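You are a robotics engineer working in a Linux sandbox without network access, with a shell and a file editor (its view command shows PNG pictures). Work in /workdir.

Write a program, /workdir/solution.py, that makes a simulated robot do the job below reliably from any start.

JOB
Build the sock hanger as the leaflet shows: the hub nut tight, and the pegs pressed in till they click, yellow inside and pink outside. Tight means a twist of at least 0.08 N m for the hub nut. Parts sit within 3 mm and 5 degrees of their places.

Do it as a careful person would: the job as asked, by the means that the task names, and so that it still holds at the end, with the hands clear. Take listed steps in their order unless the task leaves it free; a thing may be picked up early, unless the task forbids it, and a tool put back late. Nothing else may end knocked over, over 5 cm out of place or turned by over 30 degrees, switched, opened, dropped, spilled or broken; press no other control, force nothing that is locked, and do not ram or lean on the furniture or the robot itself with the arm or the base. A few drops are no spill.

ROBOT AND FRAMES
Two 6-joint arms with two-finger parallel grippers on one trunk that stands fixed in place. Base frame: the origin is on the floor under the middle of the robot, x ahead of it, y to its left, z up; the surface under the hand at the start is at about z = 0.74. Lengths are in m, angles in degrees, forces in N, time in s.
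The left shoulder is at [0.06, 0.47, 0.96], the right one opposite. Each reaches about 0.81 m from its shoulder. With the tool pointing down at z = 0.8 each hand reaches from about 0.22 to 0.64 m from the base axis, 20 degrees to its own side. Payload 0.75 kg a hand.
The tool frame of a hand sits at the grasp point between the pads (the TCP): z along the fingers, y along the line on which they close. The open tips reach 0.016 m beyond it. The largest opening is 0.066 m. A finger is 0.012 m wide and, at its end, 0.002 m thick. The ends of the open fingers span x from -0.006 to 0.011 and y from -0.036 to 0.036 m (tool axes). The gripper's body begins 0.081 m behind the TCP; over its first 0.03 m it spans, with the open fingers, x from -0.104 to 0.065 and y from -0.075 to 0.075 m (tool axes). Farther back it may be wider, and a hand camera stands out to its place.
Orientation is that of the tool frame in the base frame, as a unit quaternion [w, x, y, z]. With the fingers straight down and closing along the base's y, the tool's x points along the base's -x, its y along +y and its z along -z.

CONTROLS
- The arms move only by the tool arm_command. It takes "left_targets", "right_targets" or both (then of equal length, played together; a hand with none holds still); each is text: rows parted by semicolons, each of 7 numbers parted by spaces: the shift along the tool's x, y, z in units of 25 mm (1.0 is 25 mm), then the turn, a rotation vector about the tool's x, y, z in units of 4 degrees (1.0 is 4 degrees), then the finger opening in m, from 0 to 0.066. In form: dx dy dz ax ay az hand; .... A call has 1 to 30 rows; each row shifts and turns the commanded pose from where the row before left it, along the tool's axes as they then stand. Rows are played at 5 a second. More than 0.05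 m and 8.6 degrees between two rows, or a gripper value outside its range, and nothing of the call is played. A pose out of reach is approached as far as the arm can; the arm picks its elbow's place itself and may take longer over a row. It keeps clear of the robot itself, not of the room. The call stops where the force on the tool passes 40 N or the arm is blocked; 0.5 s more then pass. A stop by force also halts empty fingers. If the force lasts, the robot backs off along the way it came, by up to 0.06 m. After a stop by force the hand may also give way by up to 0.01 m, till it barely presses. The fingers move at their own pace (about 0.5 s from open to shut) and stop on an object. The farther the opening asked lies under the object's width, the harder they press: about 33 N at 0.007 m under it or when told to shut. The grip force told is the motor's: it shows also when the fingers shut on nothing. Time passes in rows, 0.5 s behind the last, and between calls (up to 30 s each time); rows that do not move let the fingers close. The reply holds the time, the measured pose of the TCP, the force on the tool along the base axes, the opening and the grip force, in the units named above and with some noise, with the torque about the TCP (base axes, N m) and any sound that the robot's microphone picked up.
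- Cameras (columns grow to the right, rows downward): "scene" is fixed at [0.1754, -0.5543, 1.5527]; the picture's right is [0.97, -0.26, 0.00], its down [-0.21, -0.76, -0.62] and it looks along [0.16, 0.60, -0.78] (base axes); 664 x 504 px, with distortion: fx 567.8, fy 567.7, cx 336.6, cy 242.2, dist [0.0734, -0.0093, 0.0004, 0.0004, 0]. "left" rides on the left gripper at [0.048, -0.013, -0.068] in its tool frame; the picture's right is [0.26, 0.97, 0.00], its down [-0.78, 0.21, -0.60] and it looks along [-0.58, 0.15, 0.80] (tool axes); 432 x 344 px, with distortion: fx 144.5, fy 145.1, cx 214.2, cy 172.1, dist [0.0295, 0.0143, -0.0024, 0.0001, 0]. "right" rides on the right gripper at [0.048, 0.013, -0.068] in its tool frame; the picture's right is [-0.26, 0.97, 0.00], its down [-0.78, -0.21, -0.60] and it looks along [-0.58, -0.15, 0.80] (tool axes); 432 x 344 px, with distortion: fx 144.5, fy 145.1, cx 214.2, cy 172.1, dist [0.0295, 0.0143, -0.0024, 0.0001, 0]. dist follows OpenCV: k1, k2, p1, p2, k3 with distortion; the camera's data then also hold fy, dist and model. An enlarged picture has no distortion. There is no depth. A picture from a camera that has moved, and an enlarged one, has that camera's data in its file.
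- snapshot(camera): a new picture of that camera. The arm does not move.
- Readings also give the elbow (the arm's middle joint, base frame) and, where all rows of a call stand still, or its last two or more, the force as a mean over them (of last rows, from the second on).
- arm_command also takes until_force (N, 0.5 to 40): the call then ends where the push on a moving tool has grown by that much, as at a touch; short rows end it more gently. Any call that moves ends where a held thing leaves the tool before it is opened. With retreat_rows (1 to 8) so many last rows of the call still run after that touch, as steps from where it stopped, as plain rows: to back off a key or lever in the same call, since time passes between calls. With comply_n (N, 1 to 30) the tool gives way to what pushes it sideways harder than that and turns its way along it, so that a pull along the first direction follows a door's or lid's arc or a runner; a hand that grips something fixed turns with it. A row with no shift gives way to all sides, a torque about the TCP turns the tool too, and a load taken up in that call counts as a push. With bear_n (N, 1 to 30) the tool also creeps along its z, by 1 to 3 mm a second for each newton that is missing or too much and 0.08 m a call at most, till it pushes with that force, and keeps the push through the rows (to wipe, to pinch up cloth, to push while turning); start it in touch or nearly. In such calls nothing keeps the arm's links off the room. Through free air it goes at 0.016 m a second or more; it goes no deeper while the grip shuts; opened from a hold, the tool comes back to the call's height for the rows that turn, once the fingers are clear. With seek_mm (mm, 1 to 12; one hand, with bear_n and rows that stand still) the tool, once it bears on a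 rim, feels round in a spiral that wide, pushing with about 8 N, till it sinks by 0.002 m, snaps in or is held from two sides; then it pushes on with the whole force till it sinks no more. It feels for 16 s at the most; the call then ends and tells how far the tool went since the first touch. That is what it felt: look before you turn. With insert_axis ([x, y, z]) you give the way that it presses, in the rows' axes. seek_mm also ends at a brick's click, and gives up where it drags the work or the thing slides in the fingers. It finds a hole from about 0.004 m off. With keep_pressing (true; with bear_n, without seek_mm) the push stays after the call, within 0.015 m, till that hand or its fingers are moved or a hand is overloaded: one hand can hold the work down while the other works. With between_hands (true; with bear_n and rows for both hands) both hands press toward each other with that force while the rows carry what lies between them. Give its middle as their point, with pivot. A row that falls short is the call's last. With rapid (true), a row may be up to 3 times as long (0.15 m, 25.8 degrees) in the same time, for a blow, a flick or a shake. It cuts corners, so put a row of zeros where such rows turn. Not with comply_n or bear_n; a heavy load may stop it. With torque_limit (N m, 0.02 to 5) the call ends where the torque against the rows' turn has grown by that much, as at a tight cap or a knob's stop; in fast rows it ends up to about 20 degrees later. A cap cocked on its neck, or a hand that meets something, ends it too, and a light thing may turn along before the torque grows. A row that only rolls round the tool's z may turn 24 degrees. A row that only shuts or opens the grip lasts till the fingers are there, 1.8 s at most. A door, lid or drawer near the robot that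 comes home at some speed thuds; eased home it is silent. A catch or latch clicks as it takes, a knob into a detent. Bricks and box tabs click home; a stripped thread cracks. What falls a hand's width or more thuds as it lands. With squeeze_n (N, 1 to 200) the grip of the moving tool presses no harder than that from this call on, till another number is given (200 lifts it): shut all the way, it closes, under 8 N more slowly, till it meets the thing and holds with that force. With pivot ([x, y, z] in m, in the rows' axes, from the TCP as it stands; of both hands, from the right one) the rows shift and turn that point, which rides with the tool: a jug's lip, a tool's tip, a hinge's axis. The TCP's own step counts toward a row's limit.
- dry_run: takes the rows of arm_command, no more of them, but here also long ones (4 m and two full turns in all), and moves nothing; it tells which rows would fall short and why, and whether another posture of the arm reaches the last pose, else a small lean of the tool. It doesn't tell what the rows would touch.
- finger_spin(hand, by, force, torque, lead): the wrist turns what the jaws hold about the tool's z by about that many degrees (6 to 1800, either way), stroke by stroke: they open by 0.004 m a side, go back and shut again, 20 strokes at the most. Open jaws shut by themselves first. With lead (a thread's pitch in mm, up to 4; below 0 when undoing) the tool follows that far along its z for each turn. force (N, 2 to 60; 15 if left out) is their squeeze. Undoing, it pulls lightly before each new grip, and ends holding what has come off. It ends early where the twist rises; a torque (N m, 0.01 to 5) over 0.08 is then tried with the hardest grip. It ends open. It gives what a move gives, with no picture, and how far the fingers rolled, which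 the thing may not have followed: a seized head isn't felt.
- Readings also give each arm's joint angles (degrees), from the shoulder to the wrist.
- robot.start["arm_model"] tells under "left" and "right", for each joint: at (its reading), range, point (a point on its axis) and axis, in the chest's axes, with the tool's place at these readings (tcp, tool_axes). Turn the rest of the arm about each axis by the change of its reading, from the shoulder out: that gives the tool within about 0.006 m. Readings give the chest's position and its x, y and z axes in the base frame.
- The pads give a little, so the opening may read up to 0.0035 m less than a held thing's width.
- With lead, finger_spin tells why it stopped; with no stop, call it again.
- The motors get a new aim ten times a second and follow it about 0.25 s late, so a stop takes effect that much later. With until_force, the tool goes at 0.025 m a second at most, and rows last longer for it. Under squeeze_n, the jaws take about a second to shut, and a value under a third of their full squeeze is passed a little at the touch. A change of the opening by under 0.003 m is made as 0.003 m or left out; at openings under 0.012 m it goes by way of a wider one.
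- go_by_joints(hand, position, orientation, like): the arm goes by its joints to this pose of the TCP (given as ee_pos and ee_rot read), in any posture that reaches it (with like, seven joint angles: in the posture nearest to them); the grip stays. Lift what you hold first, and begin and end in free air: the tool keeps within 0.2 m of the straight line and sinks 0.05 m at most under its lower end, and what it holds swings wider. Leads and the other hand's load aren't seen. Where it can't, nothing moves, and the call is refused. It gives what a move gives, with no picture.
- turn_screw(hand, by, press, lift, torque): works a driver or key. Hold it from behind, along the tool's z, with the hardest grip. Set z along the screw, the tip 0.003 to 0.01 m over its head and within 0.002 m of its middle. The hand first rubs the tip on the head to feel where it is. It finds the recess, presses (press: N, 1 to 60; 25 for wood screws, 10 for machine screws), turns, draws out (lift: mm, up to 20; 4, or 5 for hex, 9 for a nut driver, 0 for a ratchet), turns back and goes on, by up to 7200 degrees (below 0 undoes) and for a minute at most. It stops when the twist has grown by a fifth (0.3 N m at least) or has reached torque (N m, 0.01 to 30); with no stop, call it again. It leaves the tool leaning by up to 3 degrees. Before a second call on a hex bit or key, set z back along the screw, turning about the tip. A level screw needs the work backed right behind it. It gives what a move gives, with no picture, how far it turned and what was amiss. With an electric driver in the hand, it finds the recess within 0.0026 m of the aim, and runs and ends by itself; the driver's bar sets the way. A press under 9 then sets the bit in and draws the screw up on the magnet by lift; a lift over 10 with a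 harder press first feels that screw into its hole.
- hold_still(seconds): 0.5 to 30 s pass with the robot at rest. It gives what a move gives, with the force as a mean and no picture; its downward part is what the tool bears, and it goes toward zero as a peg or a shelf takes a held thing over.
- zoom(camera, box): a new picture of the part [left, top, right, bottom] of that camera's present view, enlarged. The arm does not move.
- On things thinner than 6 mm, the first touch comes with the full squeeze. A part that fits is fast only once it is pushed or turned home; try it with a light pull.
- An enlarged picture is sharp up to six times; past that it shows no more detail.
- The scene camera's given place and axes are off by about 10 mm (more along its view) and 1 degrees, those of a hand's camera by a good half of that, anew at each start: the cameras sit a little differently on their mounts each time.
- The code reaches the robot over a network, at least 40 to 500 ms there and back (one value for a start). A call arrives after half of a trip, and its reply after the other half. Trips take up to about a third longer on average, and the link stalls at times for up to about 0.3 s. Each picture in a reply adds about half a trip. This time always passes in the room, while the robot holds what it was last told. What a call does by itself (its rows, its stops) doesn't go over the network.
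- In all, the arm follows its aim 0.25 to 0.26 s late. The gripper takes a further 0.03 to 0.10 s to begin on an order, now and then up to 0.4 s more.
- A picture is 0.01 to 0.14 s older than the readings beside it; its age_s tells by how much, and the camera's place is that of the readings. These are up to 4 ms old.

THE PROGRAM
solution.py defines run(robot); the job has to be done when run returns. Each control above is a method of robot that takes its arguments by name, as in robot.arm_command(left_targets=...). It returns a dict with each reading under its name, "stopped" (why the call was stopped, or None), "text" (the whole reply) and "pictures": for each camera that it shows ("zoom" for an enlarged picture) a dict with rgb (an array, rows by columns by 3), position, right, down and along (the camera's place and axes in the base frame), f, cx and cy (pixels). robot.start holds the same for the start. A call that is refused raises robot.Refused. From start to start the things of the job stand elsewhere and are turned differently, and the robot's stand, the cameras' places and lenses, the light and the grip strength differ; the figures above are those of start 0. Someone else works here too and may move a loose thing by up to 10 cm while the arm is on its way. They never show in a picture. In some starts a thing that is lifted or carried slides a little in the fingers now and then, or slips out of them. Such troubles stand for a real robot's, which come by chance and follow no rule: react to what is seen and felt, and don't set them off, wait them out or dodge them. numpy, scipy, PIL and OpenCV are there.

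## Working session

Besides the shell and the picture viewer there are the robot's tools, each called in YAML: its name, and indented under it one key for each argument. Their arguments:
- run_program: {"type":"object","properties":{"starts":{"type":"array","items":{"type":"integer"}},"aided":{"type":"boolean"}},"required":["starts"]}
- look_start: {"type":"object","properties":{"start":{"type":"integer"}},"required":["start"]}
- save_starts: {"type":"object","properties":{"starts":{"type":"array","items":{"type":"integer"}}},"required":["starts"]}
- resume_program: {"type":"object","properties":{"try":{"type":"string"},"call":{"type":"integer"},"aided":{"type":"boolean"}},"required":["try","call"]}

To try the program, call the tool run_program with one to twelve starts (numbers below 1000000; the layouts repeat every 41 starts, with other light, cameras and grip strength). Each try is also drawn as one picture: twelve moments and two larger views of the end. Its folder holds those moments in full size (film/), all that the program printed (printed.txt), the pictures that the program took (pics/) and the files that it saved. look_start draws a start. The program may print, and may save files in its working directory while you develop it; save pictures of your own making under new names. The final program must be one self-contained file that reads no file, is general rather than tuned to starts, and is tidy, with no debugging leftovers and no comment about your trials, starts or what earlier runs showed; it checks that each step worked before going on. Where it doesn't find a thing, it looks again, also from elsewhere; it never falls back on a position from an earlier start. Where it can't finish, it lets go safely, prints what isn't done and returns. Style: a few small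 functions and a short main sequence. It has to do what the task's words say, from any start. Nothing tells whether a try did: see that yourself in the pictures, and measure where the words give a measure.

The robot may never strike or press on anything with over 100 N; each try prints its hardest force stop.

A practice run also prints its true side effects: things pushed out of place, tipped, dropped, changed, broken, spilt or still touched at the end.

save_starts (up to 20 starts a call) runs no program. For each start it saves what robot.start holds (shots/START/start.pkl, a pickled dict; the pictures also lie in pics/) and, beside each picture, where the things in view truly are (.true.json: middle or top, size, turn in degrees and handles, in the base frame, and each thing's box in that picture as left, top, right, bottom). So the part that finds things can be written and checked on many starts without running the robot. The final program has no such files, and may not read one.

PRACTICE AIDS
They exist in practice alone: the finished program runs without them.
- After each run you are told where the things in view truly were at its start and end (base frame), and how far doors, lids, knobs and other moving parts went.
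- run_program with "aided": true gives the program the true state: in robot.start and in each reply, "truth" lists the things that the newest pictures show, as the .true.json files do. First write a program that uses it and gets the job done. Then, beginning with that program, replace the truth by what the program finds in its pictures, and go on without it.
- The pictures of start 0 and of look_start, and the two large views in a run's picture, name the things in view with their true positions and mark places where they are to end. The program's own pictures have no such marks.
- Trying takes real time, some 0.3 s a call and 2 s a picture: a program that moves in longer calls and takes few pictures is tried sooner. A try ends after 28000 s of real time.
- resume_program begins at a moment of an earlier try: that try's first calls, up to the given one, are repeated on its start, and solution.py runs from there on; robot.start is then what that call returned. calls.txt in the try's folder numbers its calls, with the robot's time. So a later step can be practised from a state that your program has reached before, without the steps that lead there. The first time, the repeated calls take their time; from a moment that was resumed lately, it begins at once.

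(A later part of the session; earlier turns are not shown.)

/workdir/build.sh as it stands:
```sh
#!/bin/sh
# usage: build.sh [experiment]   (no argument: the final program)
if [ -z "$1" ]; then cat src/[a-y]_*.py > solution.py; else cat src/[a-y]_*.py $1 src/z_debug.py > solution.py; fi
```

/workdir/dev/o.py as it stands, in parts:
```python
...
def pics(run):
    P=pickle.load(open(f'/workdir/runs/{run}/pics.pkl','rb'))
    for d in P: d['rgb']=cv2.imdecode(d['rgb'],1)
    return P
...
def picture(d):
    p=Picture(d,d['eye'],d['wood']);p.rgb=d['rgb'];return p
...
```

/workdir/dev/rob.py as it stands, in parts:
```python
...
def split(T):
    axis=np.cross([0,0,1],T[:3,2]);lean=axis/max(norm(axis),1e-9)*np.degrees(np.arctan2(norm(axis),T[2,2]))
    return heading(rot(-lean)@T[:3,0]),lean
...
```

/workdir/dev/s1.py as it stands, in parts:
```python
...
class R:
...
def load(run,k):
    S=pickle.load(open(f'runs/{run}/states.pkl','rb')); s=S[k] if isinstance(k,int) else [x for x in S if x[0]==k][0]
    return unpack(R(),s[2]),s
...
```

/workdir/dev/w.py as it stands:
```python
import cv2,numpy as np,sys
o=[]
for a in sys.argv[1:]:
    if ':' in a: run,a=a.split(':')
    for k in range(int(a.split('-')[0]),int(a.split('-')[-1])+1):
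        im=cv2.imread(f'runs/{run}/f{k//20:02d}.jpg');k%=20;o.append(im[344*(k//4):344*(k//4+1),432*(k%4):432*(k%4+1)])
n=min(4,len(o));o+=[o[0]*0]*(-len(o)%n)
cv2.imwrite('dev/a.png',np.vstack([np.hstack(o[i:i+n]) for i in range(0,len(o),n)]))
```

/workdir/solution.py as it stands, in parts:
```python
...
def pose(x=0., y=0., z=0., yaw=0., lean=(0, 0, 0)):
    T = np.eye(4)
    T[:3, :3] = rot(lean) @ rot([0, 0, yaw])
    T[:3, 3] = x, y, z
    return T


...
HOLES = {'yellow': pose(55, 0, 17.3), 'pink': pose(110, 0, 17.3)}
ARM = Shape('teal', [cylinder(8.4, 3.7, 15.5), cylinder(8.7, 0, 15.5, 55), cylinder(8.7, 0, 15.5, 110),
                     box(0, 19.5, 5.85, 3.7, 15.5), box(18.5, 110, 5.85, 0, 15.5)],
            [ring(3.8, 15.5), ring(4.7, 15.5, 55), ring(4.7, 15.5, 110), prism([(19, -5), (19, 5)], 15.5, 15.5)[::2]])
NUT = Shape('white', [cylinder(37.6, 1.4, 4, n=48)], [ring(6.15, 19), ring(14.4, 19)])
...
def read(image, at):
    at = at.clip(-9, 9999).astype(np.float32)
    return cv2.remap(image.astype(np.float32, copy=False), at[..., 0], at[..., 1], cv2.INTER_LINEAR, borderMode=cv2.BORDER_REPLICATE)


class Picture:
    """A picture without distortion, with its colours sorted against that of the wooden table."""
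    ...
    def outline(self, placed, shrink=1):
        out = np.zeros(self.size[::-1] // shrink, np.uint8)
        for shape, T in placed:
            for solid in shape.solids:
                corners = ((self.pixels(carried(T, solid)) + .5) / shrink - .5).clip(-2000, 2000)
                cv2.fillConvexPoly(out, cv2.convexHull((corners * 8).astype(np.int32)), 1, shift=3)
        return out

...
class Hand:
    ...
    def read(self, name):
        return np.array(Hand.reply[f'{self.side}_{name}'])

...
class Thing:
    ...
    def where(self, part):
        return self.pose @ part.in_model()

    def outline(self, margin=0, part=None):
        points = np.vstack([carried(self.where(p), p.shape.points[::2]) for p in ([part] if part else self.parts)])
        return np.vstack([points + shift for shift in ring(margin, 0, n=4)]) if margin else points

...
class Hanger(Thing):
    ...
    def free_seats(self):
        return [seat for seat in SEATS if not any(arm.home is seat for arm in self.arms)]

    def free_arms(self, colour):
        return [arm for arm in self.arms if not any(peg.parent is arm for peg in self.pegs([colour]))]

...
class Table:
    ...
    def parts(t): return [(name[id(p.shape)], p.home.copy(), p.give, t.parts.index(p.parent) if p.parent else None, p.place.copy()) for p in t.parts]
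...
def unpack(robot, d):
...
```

```bash
cd /workdir; grep -n "trying again\|Not fin" runs/041_start*/log.txt | cut -c1-150; cat runs/041_start29/printed.txt | tail -30
```

```text
runs/041_start10/log.txt:286:no pink peg and hole are within reach; trying again
runs/041_start10/log.txt:311:no pink peg and hole are within reach; trying again
runs/041_start10/log.txt:336:no pink peg and hole are within reach; trying again
runs/041_start10/log.txt:361:no pink peg and hole are within reach; trying again
runs/041_start10/log.txt:386:no pink peg and hole are within reach; trying again
runs/041_start10/log.txt:411:no pink peg and hole are within reach; trying again
runs/041_start18/log.txt:21:the arm is not where it was; trying again
runs/041_start18/log.txt:157:the peg board is not where it was; trying again
runs/041_start18/log.txt:221:the hanger is not where it was; trying again
runs/041_start18/log.txt:303:the hanger is not where it was; trying again
runs/041_start18/log.txt:307:the hanger is not where it was; trying again
runs/041_start18/log.txt:315:no hole for the pink peg is within reach; trying again
runs/041_start26/log.txt:49:the arm is not where it was; trying again
runs/041_start26/log.txt:91:the fingers missed the nut; trying again
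runs/041_start26/log.txt:98:the fingers missed the nut; trying again
runs/041_start26/log.txt:106:the fingers missed the nut; trying again
runs/041_start26/log.txt:126:the fingers missed the nut; trying again
runs/041_start26/log.txt:134:the fingers missed the nut; trying again
runs/041_start26/log.txt:206:the hanger is not where it was; trying again
runs/041_start27/log.txt:131:a part did not stay in its seat; trying again
runs/041_start27/log.txt:143:the hanger is not where it was; trying again
runs/041_start27/log.txt:151:the hanger is not where it was; trying again
runs/041_start27/log.txt:155:the hanger is not where it was; trying again
runs/041_start27/log.txt:160:the hanger is not where it was; trying again
runs/041_start27/log.txt:165:the hanger is not where it was; trying again
runs/041_start27/log.txt:180:the hanger is not where it was; trying again
runs/041_start27/log.txt:187:Not finished: the hanger is not where it was.
runs/041_start29/log.txt:18:the hub is not where it was; trying again
runs/041_start29/log.txt:95:a part slipped out of the fingers; trying again
runs/041_start29/log.txt:104:no loose arm is to be seen; trying again
runs/041_start29/log.txt:113:no loose arm is to be seen; trying again
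runs/041_start29/log.txt:122:no loose arm is to be seen; trying again
runs/041_start29/log.txt:131:no loose arm is to be seen; trying again
runs/041_start29/log.txt:140:no loose arm is to be seen; trying again
runs/041_start29/log.txt:149:no loose arm is to be seen; trying again
runs/041_start29/log.txt:158:Not finished: no loose arm is to be seen.
runs/041_start30/log.txt:31:the fingers missed the arm; trying again
runs/041_start30/log.txt:38:the fingers missed the arm; trying again
runs/041_start30/log.txt:260:the hanger is not where it was; trying again
runs/041_start33/log.txt:7:the hub is not where it was; trying again
runs/041_start6/log.txt:22:the arm is not where it was; trying again
runs/041_start6/log.txt:215:the hanger is not where it was; trying again
runs/041_start6/log.txt:224:no hole for the pink peg is within reach; trying again
the hub is not where it was; trying again
a part slipped out of the fingers; trying again
no loose arm is to be seen; trying again
no loose arm is to be seen; trying again
no loose arm is to be seen; trying again
no loose arm is to be seen; trying again
no loose arm is to be seen; trying again
no loose arm is to be seen; trying again
Not finished: no loose arm is to be seen.
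cpu 102 frames 246 pictures 344
```

```bash
cd /workdir; sed -n 195,215p runs/041_start26/log.txt | cut -c1-200; echo; sed -n 252,264p runs/041_start30/log.txt | cut -c1-200; echo; sed -n 206,230p runs/041_start6/log.txt | cut -c1-200; echo; sed -n 150,160p runs/041_start18/log.txt | cut -c1-200;  sed -n 214,224p runs/041_start18/log.txt | cut -c1-200; sed -n 294,320p runs/041_start18/log.txt | cut -c1-200
```

```text
  compare f269 t1557 [-0.5  0.   5.6] q0.87 0.78 F10 [-0.2 -1.3  0.2]
   >> 1562.2 ['heard: snap']
 inspect hub f272 t1580 [456.5 470.3] True q0.80 left [451.8 470.8 739.8] -2 [11.3  9.9  9.2 13.3 12.3  8.3]
  leave f272 t1580 q0.80 part 0.92 yellow True [-0.  -0.   0.  -0.   0.1 -0.2]
== set_peg call 1118 t1580
  hover f274 t1598 left peg board q0.85 lean 0 stretch 554 off [-0.7 -0.1  0.8]
  take f274 t1605 left peg board [388.7  29.6 755.8] q0.85 gap 10.8 lean 0 [-0.8 -0.1 -0.6]
  compare f278 t1613 [ 7.7  1.7 64.1] q0.72 0.80 F1 [-0.8  0.1 -0.4]
  compare f280 t1618 [-1.4  2.9 20.6] q0.82 0.76 F2 [-1.2  0.6 -0.3]
  compare f282 t1622 [-0.9  0.1  9. ] q0.89 0.81 F4 [-1.7  1.   0.8]
  compare f284 t1625 [-0.8 -0.2  8. ] q0.91 0.81 F7 [-1.7  1.   0.9]
the hanger is not where it was; trying again
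== set_peg call 1159 t1637
 inspect hub f288 t1646 [454.5 469.1] True q0.87 left [453.4 443.7 740.9] 2 [  3.5 -15.   14.1   6.5   5.6   2.9]
  compare f291 t1654 [-2.1  3.7 58.1] q0.83 0.76 F2 [-0.5 -1.3 -0.1]
  compare f293 t1658 [-0.9 -1.1 23.4] q0.86 0.79 F2 [-1.3  0.2  0.3]
  compare f295 t1663 [-0.2  1.8  9.6] q0.90 0.85 F8 [-1.6  1.   0.9]
  compare f297 t1666 [-0.2  1.7  9.6] q0.91 0.83 F12 [-1.6  1.   0.8]
  compare f300 t1676 [-1.5 -2.7 54.2] q0.84 0.76 F-4 [-0.7 -0.9 -0.1]
  compare f302 t1681 [ 3.9  7.3 34.6] q0.82 0.81 F2 [-0.8 -0.4 -0.1]
  compare f304 t1685 [-0.5 -0.   8.4] q0.86 0.82 F6 [-1.7  1.1  0.8]

  compare f371 t2290 [-0.3  0.1  5. ] q0.84 0.88 F8 [-0.3 -0.1  0.2]
   >> 2294.2 ['heard: snap']
 inspect hub f374 t2318 [365.2  30. ] True q0.84 right [359.1  25.7 745.3] -103 [2.2 4.5 9.2 1.9 3.7 1.8]
  leave f374 t2318 q0.84 part 0.93 pink True [-0.   0.   0.  -0.1 -0.1  0.1]
== set_peg call 1382 t2318
  hover f376 t2335 right peg board q0.83 lean 0 stretch 345 off [-1.1 -0.1  1.3]
  take f376 t2343 right peg board [ 346.1 -282.4  758.6] q0.83 gap 10.9 lean 0 [-1.  -0.3 -1. ]
  compare f379 t2356 [-7.5  1.7 65.5] q0.89 0.67 F2 [-0.1 -3.3 -0.5]
the hanger is not where it was; trying again
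== set_peg call 1414 t2370
 inspect hub f384 t2384 [362.3  22. ] True q0.84 right [359.5  25.5 745. ] -103 [  2.2   4.5   9.3   1.9 -15.    1.7]
  compare f387 t2396 [-4.8  1.4 60. ] q0.83 0.82 F1 [ 0.  -3.7 -0.9]
  compare f390 t2402 [ 0.1 -3.4 24. ] q0.77 0.86 F1 [ 0.1 -3.7 -0.8]

  compare f312 t2167 [-0.2  2.5 21.4] q0.81 0.56 F2 [-0.3 -3.6 -0.6]
  compare f314 t2173 [-0.2 -0.4  9.1] q0.83 0.73 F4 [-0.9 -1.1  0.8]
  compare f316 t2178 [-0.2 -0.1  6. ] q0.86 0.75 F9 [-1.  -1.1  1. ]
   >> 2183.3 ['heard: snap']
 inspect hub f319 t2208 [ 358.7 -106.5] True q0.79 right [357.6 -92.7 738.6] -175 [ 7.7  5.  12.1 13.8  5.8  9.9]
  leave f319 t2208 q0.79 part 0.71 pink True [-0.   0.  -0.  -0.1 -0.   0.1]
== set_peg call 1189 t2208
  hover f321 t2228 right peg board q0.87 lean 14 stretch 527 off [-0.7  0.7  0.2]
  take f321 t2236 right peg board [ 597.9 -299.8  756.8] q0.87 gap 10.9 lean 14 [-0.9  0.6  0.1]
the hanger is not where it was; trying again
== set_peg call 1213 t2254
 inspect hub f325 t2265 [357.6 -92.7] True q0.83 right [358.  -92.4 738.4] -174 [  7.7   4.8 -15.   13.5   5.7   9.8]
   plan None calls 0 cpu 0.0 [ 318.1 -140.1]
   plan None calls 0 cpu 0.0 [358.  -92.4] (35, 60)
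 inspect hub f328 t2284 [358.  -92.4] True q0.86 left [360.7 -89.5 739.9] 179 [ 7.   4.3 11.2 12.7  5.2  9. ]
  hover f330 t2306 left hub q0.80 lean 24 stretch 557 off [-0.6 -0.5 -0.6]
  take f330 t2315 left hub [362.3 -89.6 755.6] q0.80 gap 30.4 lean 24 [0.4 0.6 0.9]
  put f330 t2328 [355.   0. 754.] 50 height 14
no hole for the pink peg is within reach; trying again
== set_peg call 1249 t2334
 inspect hub f333 t2352 [355.   0.] True q0.83 right [350.  -11.5 738.6] -94 [ 6.8  9.2 12.5 -8.1  4.7 10.1]
  compare f337 t2365 [-10.9  10.6  55.5] q0.73 0.86 F2 [-0.9 -1.1 -0.1]
  compare f339 t2370 [-0.2  1.6 23.6] q0.85 0.77 F1 [-1.7  0.2  0.8]
  compare f342 t2376 [-1.   0.4  8. ] q0.80 0.87 F6 [-2.   0.2  0.8]
  compare f345 t2381 [-1.   0.4  5.6] q0.80 0.78 F10 [-2.   0.2  0.8]

   plan None calls 0 cpu 0.1 [ 386.8 -247.1] (999, 0)
 inspect hub f251 t1243 [377.  12.] True q0.83 left [369.7  17.8 740.2] -137 [ 1.8 -0.1  6.  -2.6  0.9 12.8]
  hover f253 t1259 left hub q0.82 lean 0 stretch 547 off [-0.   0.6  0.8]
  take f253 t1265 left hub [369.2  17.1 755.7] q0.82 gap 30.3 lean 0 [ 0.2 -0.  -0.1]
  put f253 t1277 [370.   25.  755.1] 112 height 14
 inspect hub f256 t1284 [370.  25.] True q0.80 left [374.8  19.  739.4] 112 [14.2 12.6 14.2 -2.   1.3 13.8]
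 inspect hub f259 t1298 [374.8  19. ] True q0.87 right [382.1  15.3 739.6] 110 [14.4 12.9 14.5 -1.8  2.6 14. ]
the peg board is not where it was; trying again
== set_peg call 913 t1302
 inspect hub f263 t1315 [382.1  15.3] True q0.81 left [375.1  19.3 739.5] 112 [14.2 12.6 14.2 -2.1  1.2 13.8]
 inspect peg board f265 t1325 [ 441.8 -247.5] True q0.91 right [ 435.9 -263.8  740.4] 33 
   >> 1717.4 ['heard: snap']
 inspect hub f350 t1736 [378.2  16. ] True q0.83 right [377.4  16.7 738.9] -29 [ 7.5 10.4  6.3  5.7 11.   5.3]
  leave f350 t1736 q0.83 part 0.91 yellow True [ 0.   0.  -0.  -0.  -0.  -0.5]
== set_peg call 1199 t1736
  hover f352 t1752 right peg board q0.87 lean 0 stretch 495 off [-4.5 -0.1  4.3]
  take f352 t1760 right peg board [ 440.1 -177.   758. ] q0.87 gap 10.9 lean 0 [-4.5  0.1 -3.8]
  compare f356 t1768 [ 6.7 -7.3 74.1] q0.73 0.77 F4 [-4.6 -3.5 -0.1]
the hanger is not where it was; trying again
== set_peg call 1231 t1779
 inspect hub f361 t1789 [376.8  20.7] True q0.82 right [378.7  18.1 739.2] -21 [-3.  15.  -3.5 -4.7  1.2 -5.4]
  compare f364 t1798 [-2.7 -7.4 65.3] q0.81 0.93 F2 [-4.5 -4.  -0.2]
 inspect hub f474 t2296 [378.5  15.2] True q0.81 left [371.2  20.1 739.3] 131 [ 7.6  8.2 12.  -8.   2.2 11.5]
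  hover f476 t2314 left hub q0.72 lean 0 stretch 545 off [0.6 0.4 0.7]
  take f476 t2319 left hub [372.1  20.1 755.9] q0.72 gap 29.6 lean 0 [0.7 0.4 0.8]
  put f476 t2331 [370.   25.  754.5] -18 height 14
 inspect hub f479 t2342 [370.  25.] True q0.83 left [372.   20.5 739.8] -30 [ 7.5  6.5 13.3 13.2 13.3 13.1]
 inspect hub f482 t2358 [372.   20.5] True q0.85 right [379.2  17.  739.6] -32 [ 7.3  7.5 13.  13.4 13.2 12.7]
  hover f484 t2372 right peg board q0.74 lean 0 stretch 509 off [-1.4  0.7  1.3]
  take f484 t2380 right peg board [ 522.5 -287.5  758.3] q0.74 gap 10.9 lean 0 [-1.1  1.  -0.3]
  compare f488 t2388 [ 7.6  0.2 73.1] q0.64 0.67 F6 [-0.9 -0.7 -0.6]
the hanger is not where it was; trying again
== set_peg call 1628 t2398
 inspect hub f494 t2410 [380.5  20.5] True q0.83 right [379.5  17.3 739.2] -29 [ 3.4 15.   9.5  9.6  9.4  8.7]
  compare f498 t2419 [-5.3 -2.2 66.7] q0.68 0.69 F1 [-0.6 -1.3 -0.1]
the hanger is not where it was; trying again
== set_peg call 1648 t2430
 inspect hub f504 t2442 [379.1  20.2] True q0.83 right [380.2  17.5 739.7] -20 [10.  15.  -2.  -2.8 -2.5 -2.8]
   plan None calls 0 cpu 0.0 [329.7 -53.8]
 inspect hub f507 t2458 [380.2  17.5] True q0.85 left [373.5  21.2 739.4] -18 [-9.1 14.4 -2.2 -3.5 -2.7 -2.8]
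  hover f509 t2474 left hub q0.74 lean 0 stretch 546 off [-1.7  0.9  1.1]
  take f509 t2480 left hub [374.   22.3 755.4] q0.74 gap 30.3 lean 0 [-2.1  1.3 -0.8]
  put f509 t2490 [370.   25.  755.3] -58 height 14
no hole for the pink peg is within reach; trying again
== set_peg call 1687 t2495
 inspect hub f512 t2511 [370.  25.] True q0.87 right [380.1  18.5 739.8] -72 [-3.3 13.4 -9.1 -5.1 -5.9  2. ]
  compare f516 t2522 [-2.6  0.1 56.7] q0.73 0.81 F2 [-0.7 -1.1 -0.4]
  compare f518 t2526 [-2.4  0.4 20.8] q0.89 0.83 F3 [-0.5 -1.8 -0. ]
  compare f521 t2530 [-1.1  0.  10.1] q0.84 0.87 F5 [-1.7  0.8  1.6]
```

```bash
cd /workdir; sed -n 84,106p runs/041_start29/log.txt | cut -c1-200; python dev/w.py 041_start29:95-106; ls runs/041_start29 runs/041_start29/film | head -50
```

```text
== seat_arm call 525 t796
 inspect arm f129 t814 [493.6 -17.3] True q0.93 left [519.4  -9.1 739.2] 14 
   plan None calls 0 cpu 0.0 [466.  -22.2] (25, 999)
 inspect arm f131 t827 [519.4  -9.1] True q0.90 right [514.7  -5.9 737.2] 13 
  hover f133 t840 right arm q0.89 lean 24 stretch 551 off [0.  0.3 2.8]
  take f133 t846 right arm [461.9 -20.6 739. ] q0.89 gap 11.0 lean 24 [-1.1  0.7 -1.2]
  put f133 t861 [304.6   2.9 739.2] 50 height 48
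 inspect arm f135 t873 [340.  45.] True q0.91 left [345.9  46.7 741. ] 50 
  hover f137 t889 left arm q0.79 lean 0 stretch 527 off [0.2 0.9 0.7]
  take f137 t898 left arm [309.6   4.5 741.1] q0.79 gap 11.0 lean 0 [ 0.3  0.8 -0.6]
   >> 904.6 ['stopped in row 28 (left hand): the held thing left the tool; the commanded pose is now the measured one']
a part slipped out of the fingers; trying again
== seat_arm call 592 t907
 inspect hub f140 t917 [440.6 239.9] True q0.78 left [441.1 239.6 740.8] -163 [ 2.6  1.2  0.8 -0.2 -0.9]
 inspect arm f142 t935 [379.6 233.5] False q0.45 
 inspect arm f144 t940 [330.4 190.5] False q0.53 
 inspect arm f146 t977 [372.8 234.1] False q0.46 
 inspect arm f148 t982 [328.2 194. ] False q0.54 
 inspect arm f150 t1016 [380.7 232.8] False q0.43 
 inspect arm f154 t1027 [330.7 186.5] False q0.44 
no loose arm is to be seen; trying again
== seat_arm call 681 t1027
 inspect hub f157 t1035 [441.1 239.6] True q0.77 left [440.7 239.6 740.7] -163 [ 2.5  1.2  0.8 -0.3 -0.8]
runs/041_start29:
calls.txt
f00.jpg
f01.jpg
f02.jpg
f03.jpg
f04.jpg
f05.jpg
f06.jpg
f07.jpg
f08.jpg
f09.jpg
f10.jpg
f11.jpg
f12.jpg
film
film.png
log.txt
pics
pics.pkl
printed.txt
solution.py
states.pkl
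truth.pkl

runs/041_start29/film:
00_0s.png
01_52s.png
02_112s.png
03_160s.png
04_257s.png
05_403s.png
06_618s.png
07_803s.png
08_988s.png
09_1154s.png
10_1421s.png
11_1709s.png
```

```bash
cd /workdir; python dev/w.py 041_start30:376-387 041_start6:321-324
```

```text
(no output)
```

View /workdir/dev/a.png

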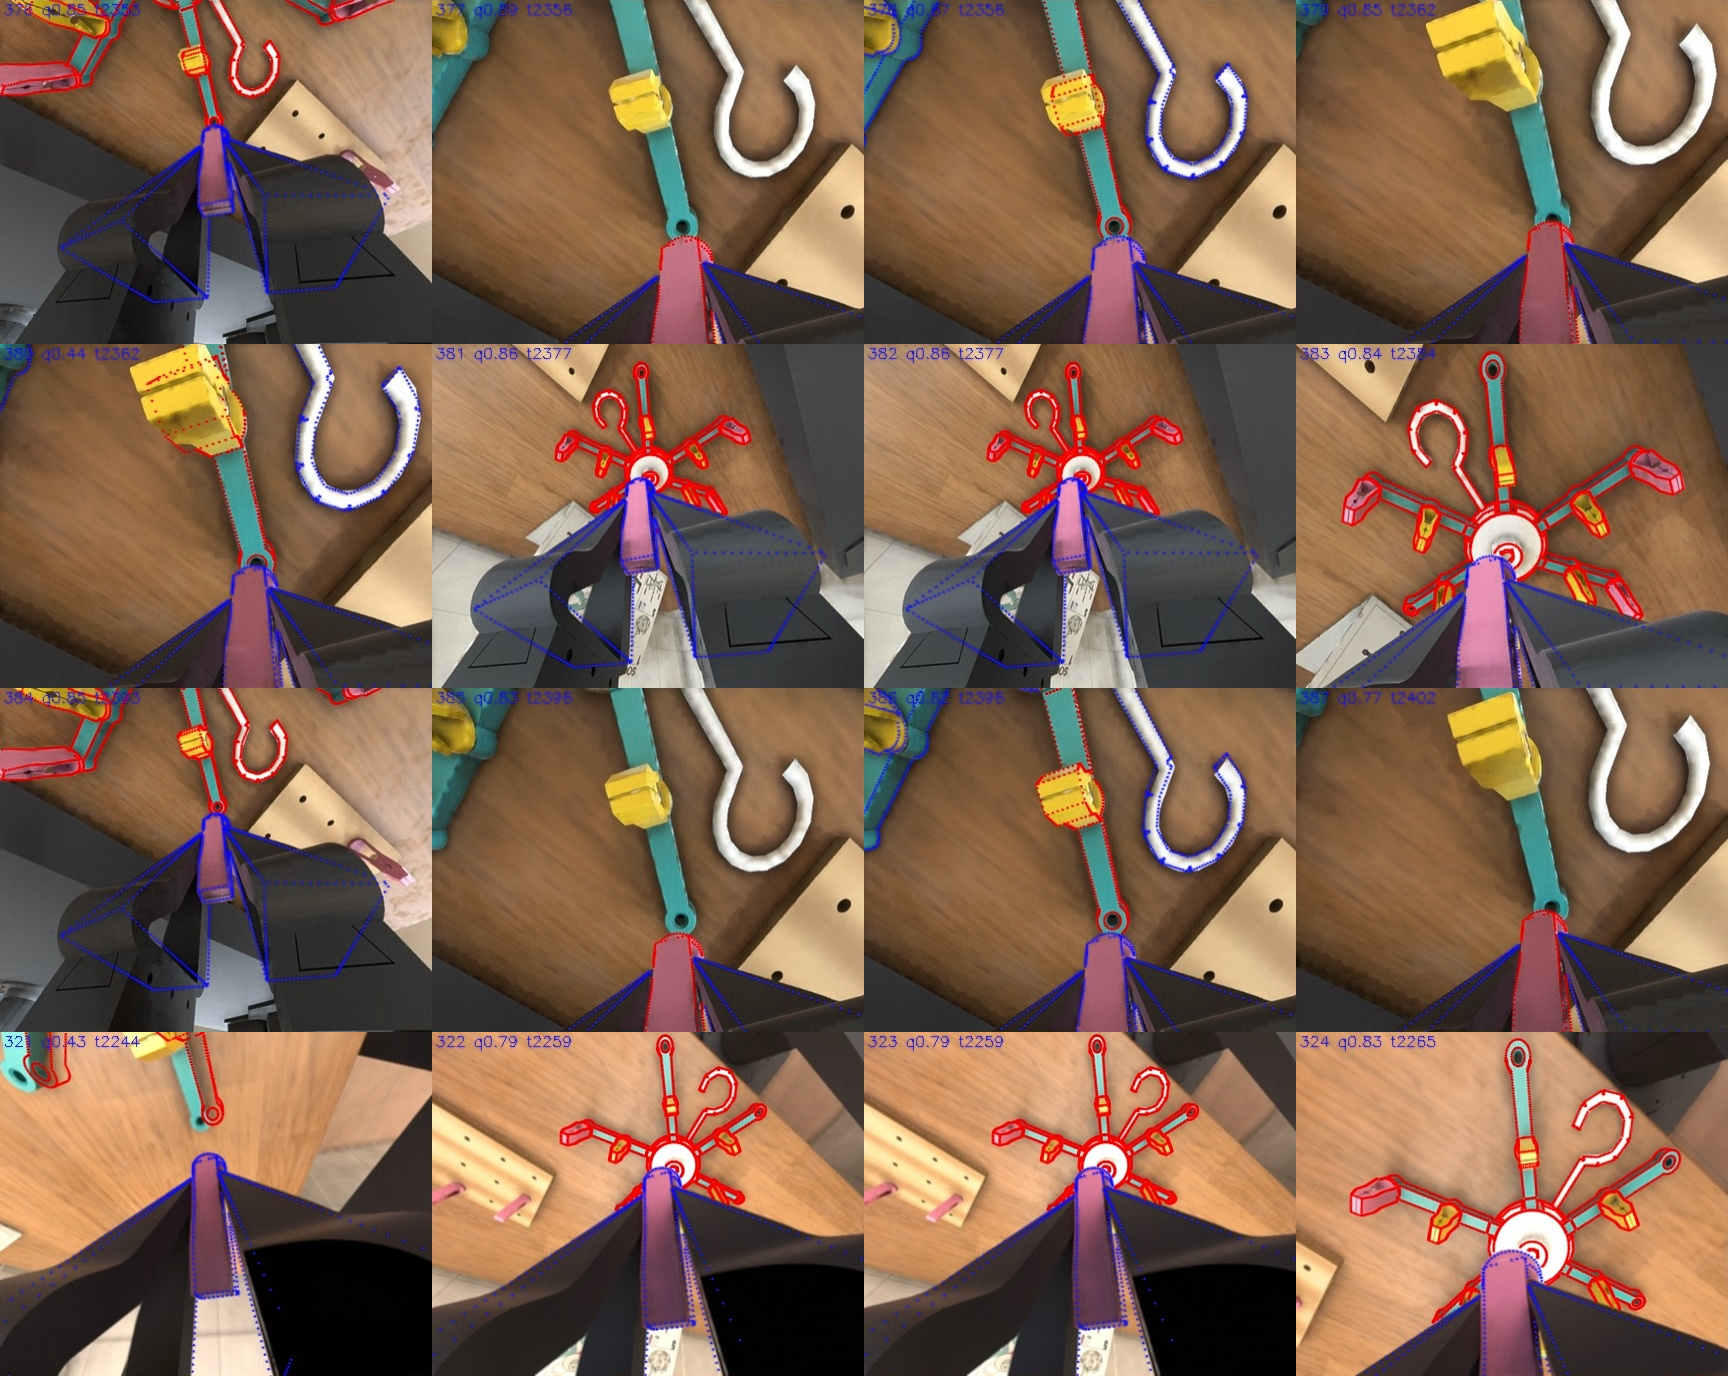

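```bash
cd /workdir; cat > dev/c2.py <<'E'
exec(open('/workdir/dev/s1.py').read().split('Table.find=')[0])
import glob,re
np.set_printoptions(precision=2)
def cover(picture, shape, T):
    body = picture.outline([(shape, inv(picture.eye) @ T)]) > 0
    return picture.masks[shape.colour][body].mean() if body.sum()>30 else np.nan
for run in sorted(glob.glob('runs/041_start*')):
    S=pickle.load(open(run+'/states.pkl','rb')); P=pickle.load(open(run+'/pics.pkl','rb'))
    L=open(run+'/log.txt').read().split('\n'); times={}
    for i,l in enumerate(L):
        m=re.match(r'== (\w+) call (\d+) t(\d+)',l)
        if m and L[i-1].startswith('  leave'): times[int(m[2])]=int(m[3])
    new,absent,arms,noarm=[],[],[],[]
    for s in S:
        if s[1] not in times: continue
        d=[p for p in P if p['clock']<=times[s[1]]+.6][-1]; d=dict(d,rgb=cv2.imdecode(d['rgb'],1)); pic=Picture(d,d['eye'],d['wood'])
        H=unpack(R(),s[2]).hanger; p=H.parts[-1]
        if p.shape is ARM:
            arms.append(cover(pic,ARM,H.where(p))); noarm+=[cover(pic,ARM,H.pose@q) for q in H.free_seats()]
        elif p.shape is not NUT:
            new.append(cover(pic,p.shape,H.where(p))); c=p.shape.colour
            absent+=[cover(pic,p.shape,H.where(a)@HOLES[c]) for a in H.free_arms(c)]
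    print(run[-8:],'pegs',np.sort(new)[:4],'absent',np.sort(absent)[-3:],'arms',np.sort(arms)[:2],'none',np.sort(noarm)[-2:])
E
cp solution.py /tmp/sol_keep.py; python dev/c2.py; cp /tmp/sol_keep.py solution.py
```

```text
1_start0 pegs [0.82 0.88 0.89 0.89] absent [0. 0. 0.] arms [0.79 0.83] none [0. 0.]
_start10 pegs [0.75 0.76 0.78 0.78] absent [0. 0. 0.] arms [0.72 0.75] none [0.   0.07]
_start18 pegs [0.67 0.72 0.75 0.76] absent [0.   0.05 0.06] arms [0.69 0.84] none [0. 0.]
_start19 pegs [0.43 0.62 0.64 0.75] absent [0. 0. 0.] arms [0.46 0.83] none [0.   0.01]
_start24 pegs [0.05 0.29 0.49 0.82] absent [0. 0. 0.] arms [0.86 0.87] none [0. 0.]
_start26 pegs [0.69 0.84 0.85 0.87] absent [0. 0. 0.] arms [0.84 0.84] none [0.01 0.07]
_start27 pegs [0.94] absent [0. 0. 0.] arms [0.86 0.88] none [0.   0.26]
_start29 pegs [] absent [] arms [0.7 0.8] none [0. 0.]
_start30 pegs [0.84 0.91 0.91 0.92] absent [0. 0. 0.] arms [0.82 0.85] none [0. 0.]
_start33 pegs [0.83 0.84 0.87 0.89] absent [0. 0. 0.] arms [0.74 0.85] none [0. 0.]
_start34 pegs [0.67 0.74 0.79 0.81] absent [0. 0. 0.] arms [0.83 0.85] none [0. 0.]
1_start6 pegs [0.42 0.59 0.63 0.76] absent [0. 0. 0.] arms [0.78 0.82] none [0. 0.]
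```

```bash
cd /workdir; grep -l "left the tool" runs/*/log.txt runs/*/printed.txt 2>/dev/null; for f in $(grep -l "left the tool" runs/*/log.txt); do echo "--- $f"; grep -n "left the tool" -B3 -A7 $f | cut -c1-170; done; ls runs | sed 's/_start.*//' | sort | uniq -c | awk '{printf "%s:%s ",$2,$1}'
```

```text
runs/034_start0/log.txt
runs/035_start0/log.txt
runs/035_start24/log.txt
runs/035_start27/log.txt
runs/035_start33/log.txt
runs/035_start38/log.txt
runs/041_start29/log.txt
runs/029_start1/printed.txt
--- runs/034_start0/log.txt
19-  put f42 t344 [385.  120.  741.7] -107
20- inspect hub f45 t350 [385. 120.] True q0.71 left [390.9 114.1 736.9] -124 
21- inspect arm f47 t369 [387.6 174.6] True q0.70 left [383.5 169.  736.8] -4 
22:   >> 392.0 ['stopped in row 4 (left hand): the held thing left the tool; the commanded pose is now the measured one']
23-a part slipped out of the fingers; trying again
24-== seat_arm call 247 t394
25- inspect hub f52 t400 [390.9 114.1] True q0.82 left [392.6 104.4 740.5] -125 
26-  take f54 t438 left hub [394.8 104.6 741.1] q0.85 gap 10.2 lean 0 [-0.8  0.2 -0.2]
27-  put f54 t454 [410.  230.  740.5] -94
28- inspect hub f57 t460 [410. 230.] True q0.79 left [415.9 242.8 744.9] -98 
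29- inspect arm f59 t480 [370.9 188.8] False q0.54 
--
40- inspect arm f83 t583 [379.3 190.6] False q0.46 
41- inspect arm f85 t590 [299.4 212.9] True q0.78 left [279.7 190.  730.6] -114 
42-  take f87 t614 left arm [297.4 224.3 737.3] q0.65 gap 12.2 lean 0 [-2.1 -2.  -0. ]
43:   >> 618.2 ['stopped in row 16 (left hand): the held thing left the tool; the commanded pose is now the measured one']
44-a part slipped out of the fingers; trying again
45-== seat_arm call 399 t619
46- inspect hub f90 t629 [416.  237.2] True q0.80 left [424.3 248.  745.3] -97 [-3.3]
47- inspect arm f92 t650 [390.6 193. ] False q0.46 
48- inspect arm f97 t663 [508.4 266.6] True q0.64 left [500.9 361.8 740.5] 85 
49-the arm is not where it was; trying again
50-== seat_arm call 437 t676
--- runs/035_start0/log.txt
5-tilts [array([-2. , -1.1,  0. ]), array([ 4.2,  2. , -0. ])]
6-== seat_arm call 75 t135
7-  hover f19 t168 left hub q0.83 lean 0 stretch 547 off [ 0.4 -1.  -0.7]
8:   >> 175.6 ['stopped in row 4 (left hand): the held thing left the tool; the commanded pose is now the measured one']
9-a part slipped out of the fingers; trying again
10-== seat_arm call 99 t176
11- inspect hub f22 t182 [367.4  27.9] True q0.80 left [366.   36.2 741. ] -46 
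12-  hover f24 t214 left hub q0.83 lean 0 stretch 540 off [-1.   1.4  2.7]
13-  take f24 t224 left hub [366.6  36.9 740.9] q0.83 gap 10.2 lean 0 [-0.5  1.6 -1.7]
14-  put f24 t238 [365.  90. 741.] -50
15- inspect hub f27 t245 [365.  90.] True q0.80 left [366.1  88.1 741.1] -50 
--- runs/035_start24/log.txt
13- inspect arm f25 t182 [258.5  81.5] True q0.92 left [237.1 105.4 742.3] 137 
14-  hover f27 t197 left arm q0.83 lean 0 stretch 430 off [-0.  -0.  -0.7]
15-  take f27 t204 left arm [277.8  70.1 741.4] q0.83 gap 10.8 lean 0 [ 0.  -0.3  1. ]
16:   >> 205.3 ['heard: thud', 'stopped in row 4 (left hand): the held thing left the tool; the commanded pose is now the measured one']
17-a part slipped out of the fingers; trying again
18-== seat_arm call 152 t214
19- inspect hub f30 t221 [315.6 -16. ] True q0.77 left [315.8 -16.3 742. ] -54 
20- inspect arm f32 t236 [294.5  40.8] True q0.95 left [272.7  65.5 741.4] 137 
21-  hover f34 t251 left arm q0.86 lean 0 stretch 481 off [-0.4  0.5  0.3]
22-  take f34 t258 left arm [312.8  28.9 741.5] q0.86 gap 10.8 lean 0 [-0.   0.5 -0.1]
23-  compare f38 t269 [-3.5 -3.7 69.6] q0.78 0.88 F2 [0.1 0.2 0. ]
--- runs/035_start27/log.txt
218- inspect hub f310 t2059 [293. -69.] True q0.79 left [295.  -71.1 738.5] 98 [ -2.4  -7.9  12.9  -5.3  -9.9 -11. ]
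219-  hover f312 t2079 left hub q0.78 lean 8 stretch 558 off [ 0.7 -0.8  0.5]
220-  take f312 t2089 left hub [296.4 -71.4 755.6] q0.78 gap 29.4 lean 8 [ 0.5 -1.3  1.4]
221:   >> 2090.3 ['stopped in row 1 (left hand): the held thing left the tool; the commanded pose is now the measured one']
222-a part slipped out of the fingers; trying again
223-== set_peg call 1219 t2105
224- inspect hub f320 t2135 [315.  85.] True q0.84 right [292.4 -64.1 744.3] 97 [ -5.1 -12.4  11.3  -0.8  -9.5  10. ]
225- inspect hub f323 t2153 [292.4 -64.1] True q0.79 left [293.6 -66.6 738.2] 98 [ -5.1 -12.3  11.7  -1.3  -9.9  -9.9]
226-  hover f325 t2169 left hub q0.72 lean 8 stretch 554 off [-0.6 -0.4  2. ]
227-  take f325 t2179 left hub [295.7 -65.4 755.7] q0.72 gap 30.2 lean 8 [-0.3  0.4 -1.5]
228:   >> 2180.2 ['heard: thud', 'stopped in row 4 (left hand): the held thing left the tool; the commanded pose is now the measured one']
229-a part slipped out of the fingers; trying again
230-== set_peg call 1259 t2192
231- inspect hub f329 t2203 [315.  85.] False q0.30 [ -6.4 -11.8  13.1  -1.8  -9.8  -8.7]
232- inspect hub f332 t2254 [275. -60.] True q0.79 right [275.  -73.7 744.2] 88 [-12.  -13.4  11.9   9.1  -6.   -0.2]
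233-   tilt left f334 [-0.4  3.3] [-3.2  2. ]
234- inspect hub f335 t2272 [275.  -73.7] True q0.77 left [279.4 -76.1 738.4] 89 [-11.4 -12.1  12.1   9.4  -5.8  -3.8]
235-   tilt left f336 [-0.2 -2.6] [-0.1  0.9]
--
243-   tilt left f346 [-0.1  3.3] [-2.5  2.1]
244- inspect hub f347 t2393 [271.5 -63.8] True q0.80 left [273.8 -64.2 736.4] 94 [-8.1  0.3 11.9 12.7  0.6 11.7]
245-  hover f349 t2411 left hub q0.75 lean 24 stretch 494 off [-0.  -0.3  1.4]
246:   >> 2421.0 ['stopped in row 3 (left hand): the held thing left the tool; the commanded pose is now the measured one']
247-a part slipped out of the fingers; trying again
248-== set_peg call 1375 t2428
249- inspect hub f352 t2443 [271.3 -65. ] True q0.84 right [268.9 -79.5 741.9] 91 [-12.8   1.7   2.    9.4   1.5  27.3]
250- inspect hub f355 t2461 [268.9 -79.5] True q0.79 left [271.1 -81.6 737. ] 92 [-12.5  14.    1.5   9.1   0.4  12.8]
251-  hover f357 t2481 left hub q0.80 lean 8 stretch 561 off [0.6 1.2 0.2]
252-  take f357 t2490 left hub [268.7 -82.  753.3] q0.80 gap 29.7 lean 8 [-0.9  0.7  2. ]
253-   >> 2492.0 ['stopped in row 6 (left hand): the arm was blocked; the commanded pose is now the measured one']
--
426-  put f579 t4380 [345.  145.  753.8] 139
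427- inspect hub f582 t4391 [345. 145.] True q0.87 left [347.9 140.9 738.5] 141 [-14.   10.9 -14.2  13.5 -13.4  13.5]
428-  hover f584 t4409 left hub q0.79 lean 0 stretch 440 off [-0.5  0.6  1.5]
429:   >> 4417.7 ['stopped in row 1 (left hand): the held thing left the tool; the commanded pose is now the measured one']
430-a part slipped out of the fingers; trying again
431-== set_peg call 2467 t4418
432- inspect hub f587 t4428 [347.7 142.3] True q0.87 left [349.5 137.2 738.7] 140 [-12.5  10.4 -13.   11.6 -13.3  12.2]
433- inspect peg board f589 t4440 [ 497.6 -102.4] True q0.82 right [ 497.9 -102.9  740.8] 169 
434-  hover f591 t4463 left hub q0.82 lean 0 stretch 445 off [0.3 0.4 0.8]
435:   >> 4472.3 ['stopped in row 3 (left hand): the held thing left the tool; the commanded pose is now the measured one']
436-a part slipped out of the fingers; trying again
437-== set_peg call 2495 t4472
438- inspect hub f594 t4482 [349.8 138. ] True q0.86 left [346.8 135.6 738.4] 137 [-11.2  11.  -12.   13.2 -11.8  13. ]
439- inspect peg board f596 t4494 [ 497.9 -102.9] True q0.80 right [ 497.8 -102.5  740.5] 169 
440-  hover f598 t4517 left hub q0.82 lean 0 stretch 443 off [-0.9  0.2  1.1]
441-  take f598 t4526 left hub [347.8 136.4 755. ] q0.82 gap 29.5 lean 0 [ 1.3 -0.4 -0.6]
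442-  put f598 t4538 [340. 145. 754.] 139
--- runs/035_start33/log.txt
119- inspect hub f201 t1235 [326.5 169.8] True q0.84 left [324.5 167.9 742.9] -162 [7.  9.2 5.9 9.8 6.9 8.8]
120-  hover f203 t1249 left hub q0.80 lean 0 stretch 398 off [0.3 0.7 0.3]
121-  take f203 t1259 left hub [325.6 168.4 759.3] q0.80 gap 30.0 lean 0 [-0.5  0.7  0. ]
122:   >> 1263.1 ['heard: thud', 'stopped in row 18 (left hand): the held thing left the tool; the commanded pose is now the measured one']
123-a part slipped out of the fingers; trying again
124-== set_peg call 778 t1271
125-   >> 1282.0 ['right hand out of reach, approached as far as the arm can: row 19 (row 19: the arm is stretched; short by 0.019 m and 0.0 degrees)']
126- inspect hub f209 t1295 [255. 110.] True q0.85 right [352.5 121.5 737.4] 150 [ 10.8   0.6   5.9  -6.2 -16.    9.7]
127- inspect hub f212 t1311 [352.5 121.5] True q0.85 left [349.1 119.2 743.2] 150 [10.5  0.3  5.5 -6.7  9.7  9.2]
128-  hover f214 t1326 left hub q0.80 lean 0 stretch 449 off [-0.3 -0.2  0.8]
129-  take f214 t1334 left hub [350.2 119.9 759.5] q0.80 gap 29.7 lean 0 [-0.1 -0.7 -0.4]
--- runs/035_start38/log.txt
5-== seat_arm call 70 t114
6-  hover f14 t149 right hub q0.81 lean 8 stretch 557 off [-1.2  0.6  0.8]
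7-  take f14 t158 right hub [ 555.2 -164.5  741.5] q0.81 gap 10.2 lean 8 [ 0.8 -0.9  1. ]
8:   >> 160.9 ['heard: thud', 'stopped in row 11 (right hand): the held thing left the tool; the commanded pose is now the measured one']
9-a part slipped out of the fingers; trying again
10-== seat_arm call 98 t163
11- inspect hub f18 t174 [310.  30.] False q0.18 
12- inspect hub f21 t216 [435. -70.] True q0.76 left [440.8 -78.4 742.4] 116 
13-  hover f23 t244 left hub q0.80 lean 32 stretch 562 off [-1.4  0.3  0.5]
14:   >> 251.8 ['stopped in row 4 (left hand): the held thing left the tool; the commanded pose is now the measured one']
15-a part slipped out of the fingers; trying again
16-== seat_arm call 150 t252
17- inspect hub f27 t262 [440.4 -78.7] False q0.51 
18- inspect hub f31 t300 [435. -75.] False q0.41 
19- inspect hub f35 t306 [ 590. -280.] False q0.27 
20- inspect hub f39 t313 [ 325. -125.] False q0.41 
21- inspect hub f48 t326 [ 515. -195.] False q0.49 
--- runs/041_start29/log.txt
91- inspect arm f135 t873 [340.  45.] True q0.91 left [345.9  46.7 741. ] 50 
92-  hover f137 t889 left arm q0.79 lean 0 stretch 527 off [0.2 0.9 0.7]
93-  take f137 t898 left arm [309.6   4.5 741.1] q0.79 gap 11.0 lean 0 [ 0.3  0.8 -0.6]
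94:   >> 904.6 ['stopped in row 28 (left hand): the held thing left the tool; the commanded pose is now the measured one']
95-a part slipped out of the fingers; trying again
96-== seat_arm call 592 t907
97- inspect hub f140 t917 [440.6 239.9] True q0.78 left [441.1 239.6 740.8] -163 [ 2.6  1.2  0.8 -0.2 -0.9]
98- inspect arm f142 t935 [379.6 233.5] False q0.45 
99- inspect arm f144 t940 [330.4 190.5] False q0.53 
100- inspect arm f146 t977 [372.8 234.1] False q0.46 
101- inspect arm f148 t982 [328.2 194. ] False q0.54 
002:1 004:1 005:1 006:1 007:1 008:3 009:1 010:2 011:2 012:1 013:1 014:1 015:1 016:1 017:1 018:1 019:1 020:1 021:1 022:1 023:1 024:1 025:1 026:1 027:1 028:1 029:2 030:1 031:1 032:1 033:1 034:6 035:12 036:1 037:1 038:1 039:1 040:1 041:12 
```

```bash
cd /workdir; for s in 0 10 26 27 30 33 34 6; do grep -A14 "== start_nut" runs/041_start$s/log.txt | grep "compare\|screw" | cut -c1-90; echo; done; python dev/w.py 041_start29:136-143
```

```text
  compare f129 t792 [ 3.6 -7.8 59.5] q0.87 0.86 F-2 [-0.7 -0.2  0.3]
  compare f131 t798 [ 5.5  1.9 40.2] q0.88 0.86 F2 [-0.8 -0.3  0.6]
  compare f133 t803 [-0.3 -0.1 10.4] q0.96 0.85 F5 [-0.9 -0.6  0.5]
  screw f133 t807 True 150 roll -150 z 775.1 3.0
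  screw f138 t853 True 300 roll -150 z 774.7 7.000000000000001

  compare f149 t678 [ 2.5 -6.9 61.8] q0.86 0.86 F-2 [-1.5 -2.  -0.1]
  compare f151 t682 [ 5.1  0.4 38.2] q0.86 0.84 F2 [-1.5 -2.1  0.2]
  compare f153 t687 [-0.3  0.  11.1] q0.94 0.86 F7 [-1.4 -2.2  0. ]
  screw f153 t690 True 150 roll -151 z 775.0 4.0

  compare f194 t1102 [-7.7 -3.2 62. ] q0.58 0.85 F2 [-0.6 -2.5  1.3]
  compare f197 t1106 [ 1.   0.3 25.2] q0.58 0.84 F2 [-0.3 -2.6  0.9]

  compare f123 t714 [-7.8 -3.7 56.9] q0.83 0.86 F0 [ 1.2  1.  -0.8]
  compare f125 t720 [ 3.7 -2.1 29.1] q0.84 0.85 F2 [ 1.2  1.  -0.6]
  compare f127 t725 [-0.5 -0.2 10.4] q0.94 0.88 F6 [ 1.1  0.9 -0.6]
  screw f127 t729 True 150 roll -149 z 773.4 1.0
  screw f132 t774 True 300 roll -149 z 772.6 10.0
  screw f137 t819 True 300 roll -149 z 770.4 10.0

  compare f151 t922 [-7.4 -0.4 75.8] q0.54 0.88 F2 [-1.3  2.8  0.3]
  compare f154 t928 [ 2.1 -4.1 26.8] q0.70 0.83 F2 [-1.3  3.1  0.4]
  compare f157 t933 [-0.3  1.  11. ] q0.75 0.85 F7 [-1.2  2.8 -0. ]
  screw f157 t936 True 150 roll -149 z 774.8 5.0

  compare f159 t885 [ 1.  -8.9 64.2] q0.87 0.84 F-3 [0.2 0.4 0. ]
  compare f161 t891 [ 2.7 -0.6 34.3] q0.84 0.85 F2 [ 0.2  0.6 -0.1]
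  compare f163 t896 [-0.2  0.3 10. ] q0.91 0.89 F9 [0.2 0.5 0.3]
  screw f163 t900 True 150 roll -148 z 776.4 9.0
  screw f168 t946 True 300 roll -148 z 774.5 11.0

  compare f129 t817 [-3.4 -8.6 62.5] q0.85 0.85 F-2 [-0.1  0.   0.5]
  compare f131 t822 [ 2.3 -1.5 34.8] q0.81 0.86 F2 [-0.1  0.6  0. ]
  compare f133 t827 [-0.1  0.4 10.6] q0.94 0.88 F4 [-0.2  0.5  0.1]
  screw f133 t831 True 150 roll -150 z 774.7 7.000000000000001

  compare f146 t1025 [-5.9 -4.3 62.4] q0.86 0.89 F-2 [-0.1  0.  -0.1]
  compare f148 t1031 [ 1.2 -4.2 37.1] q0.84 0.89 F2 [-0.1  0.1  0.2]
  compare f150 t1037 [-0.2  0.5 10.7] q0.88 0.90 F6 [-0.2  0.2  0.3]
  screw f150 t1041 True 150 roll -149 z 775.7 6.0
```

View /workdir/dev/a.png

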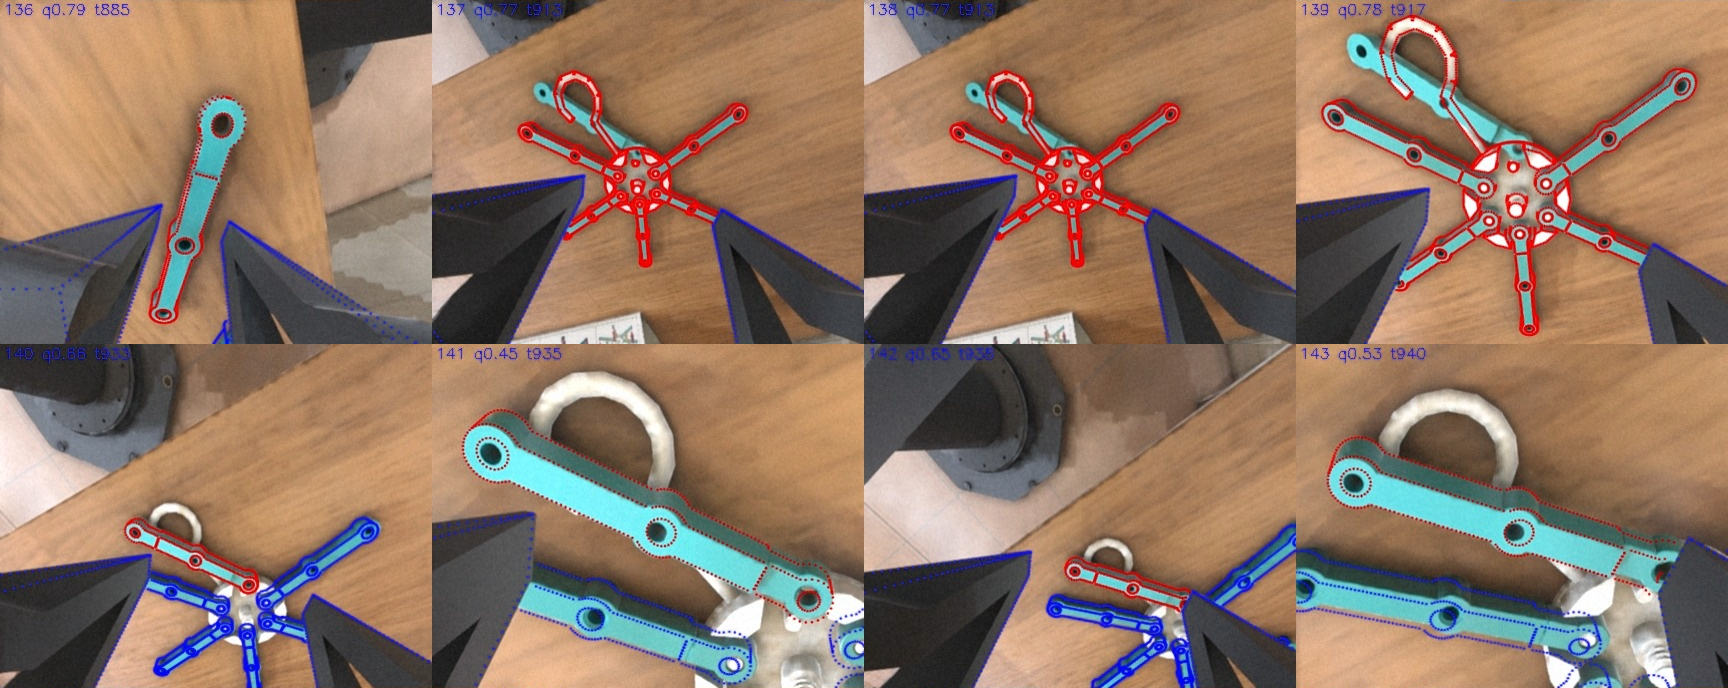

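```bash
cd /workdir; python - <<'E'
import json,glob
for s in (18,0,30,34,24,33,5,7):
    for t in json.load(open(f'shots/{s}/pics/000_scene.true.json'))['things']:
        if not any(k in t['name'] for k in ('peg','arm','hub','nut')): print(s,t)
E
python - <<'E'
import cv2,numpy as np
o=[cv2.imread(f'/workdir/shots/{s}/pics/000_scene.png') for s in (18,0,24,33)]
cv2.imwrite('/workdir/dev/a.png',np.vstack([np.hstack(o[:2]),np.hstack(o[2:])]))
E
```

```text
(no output)
```

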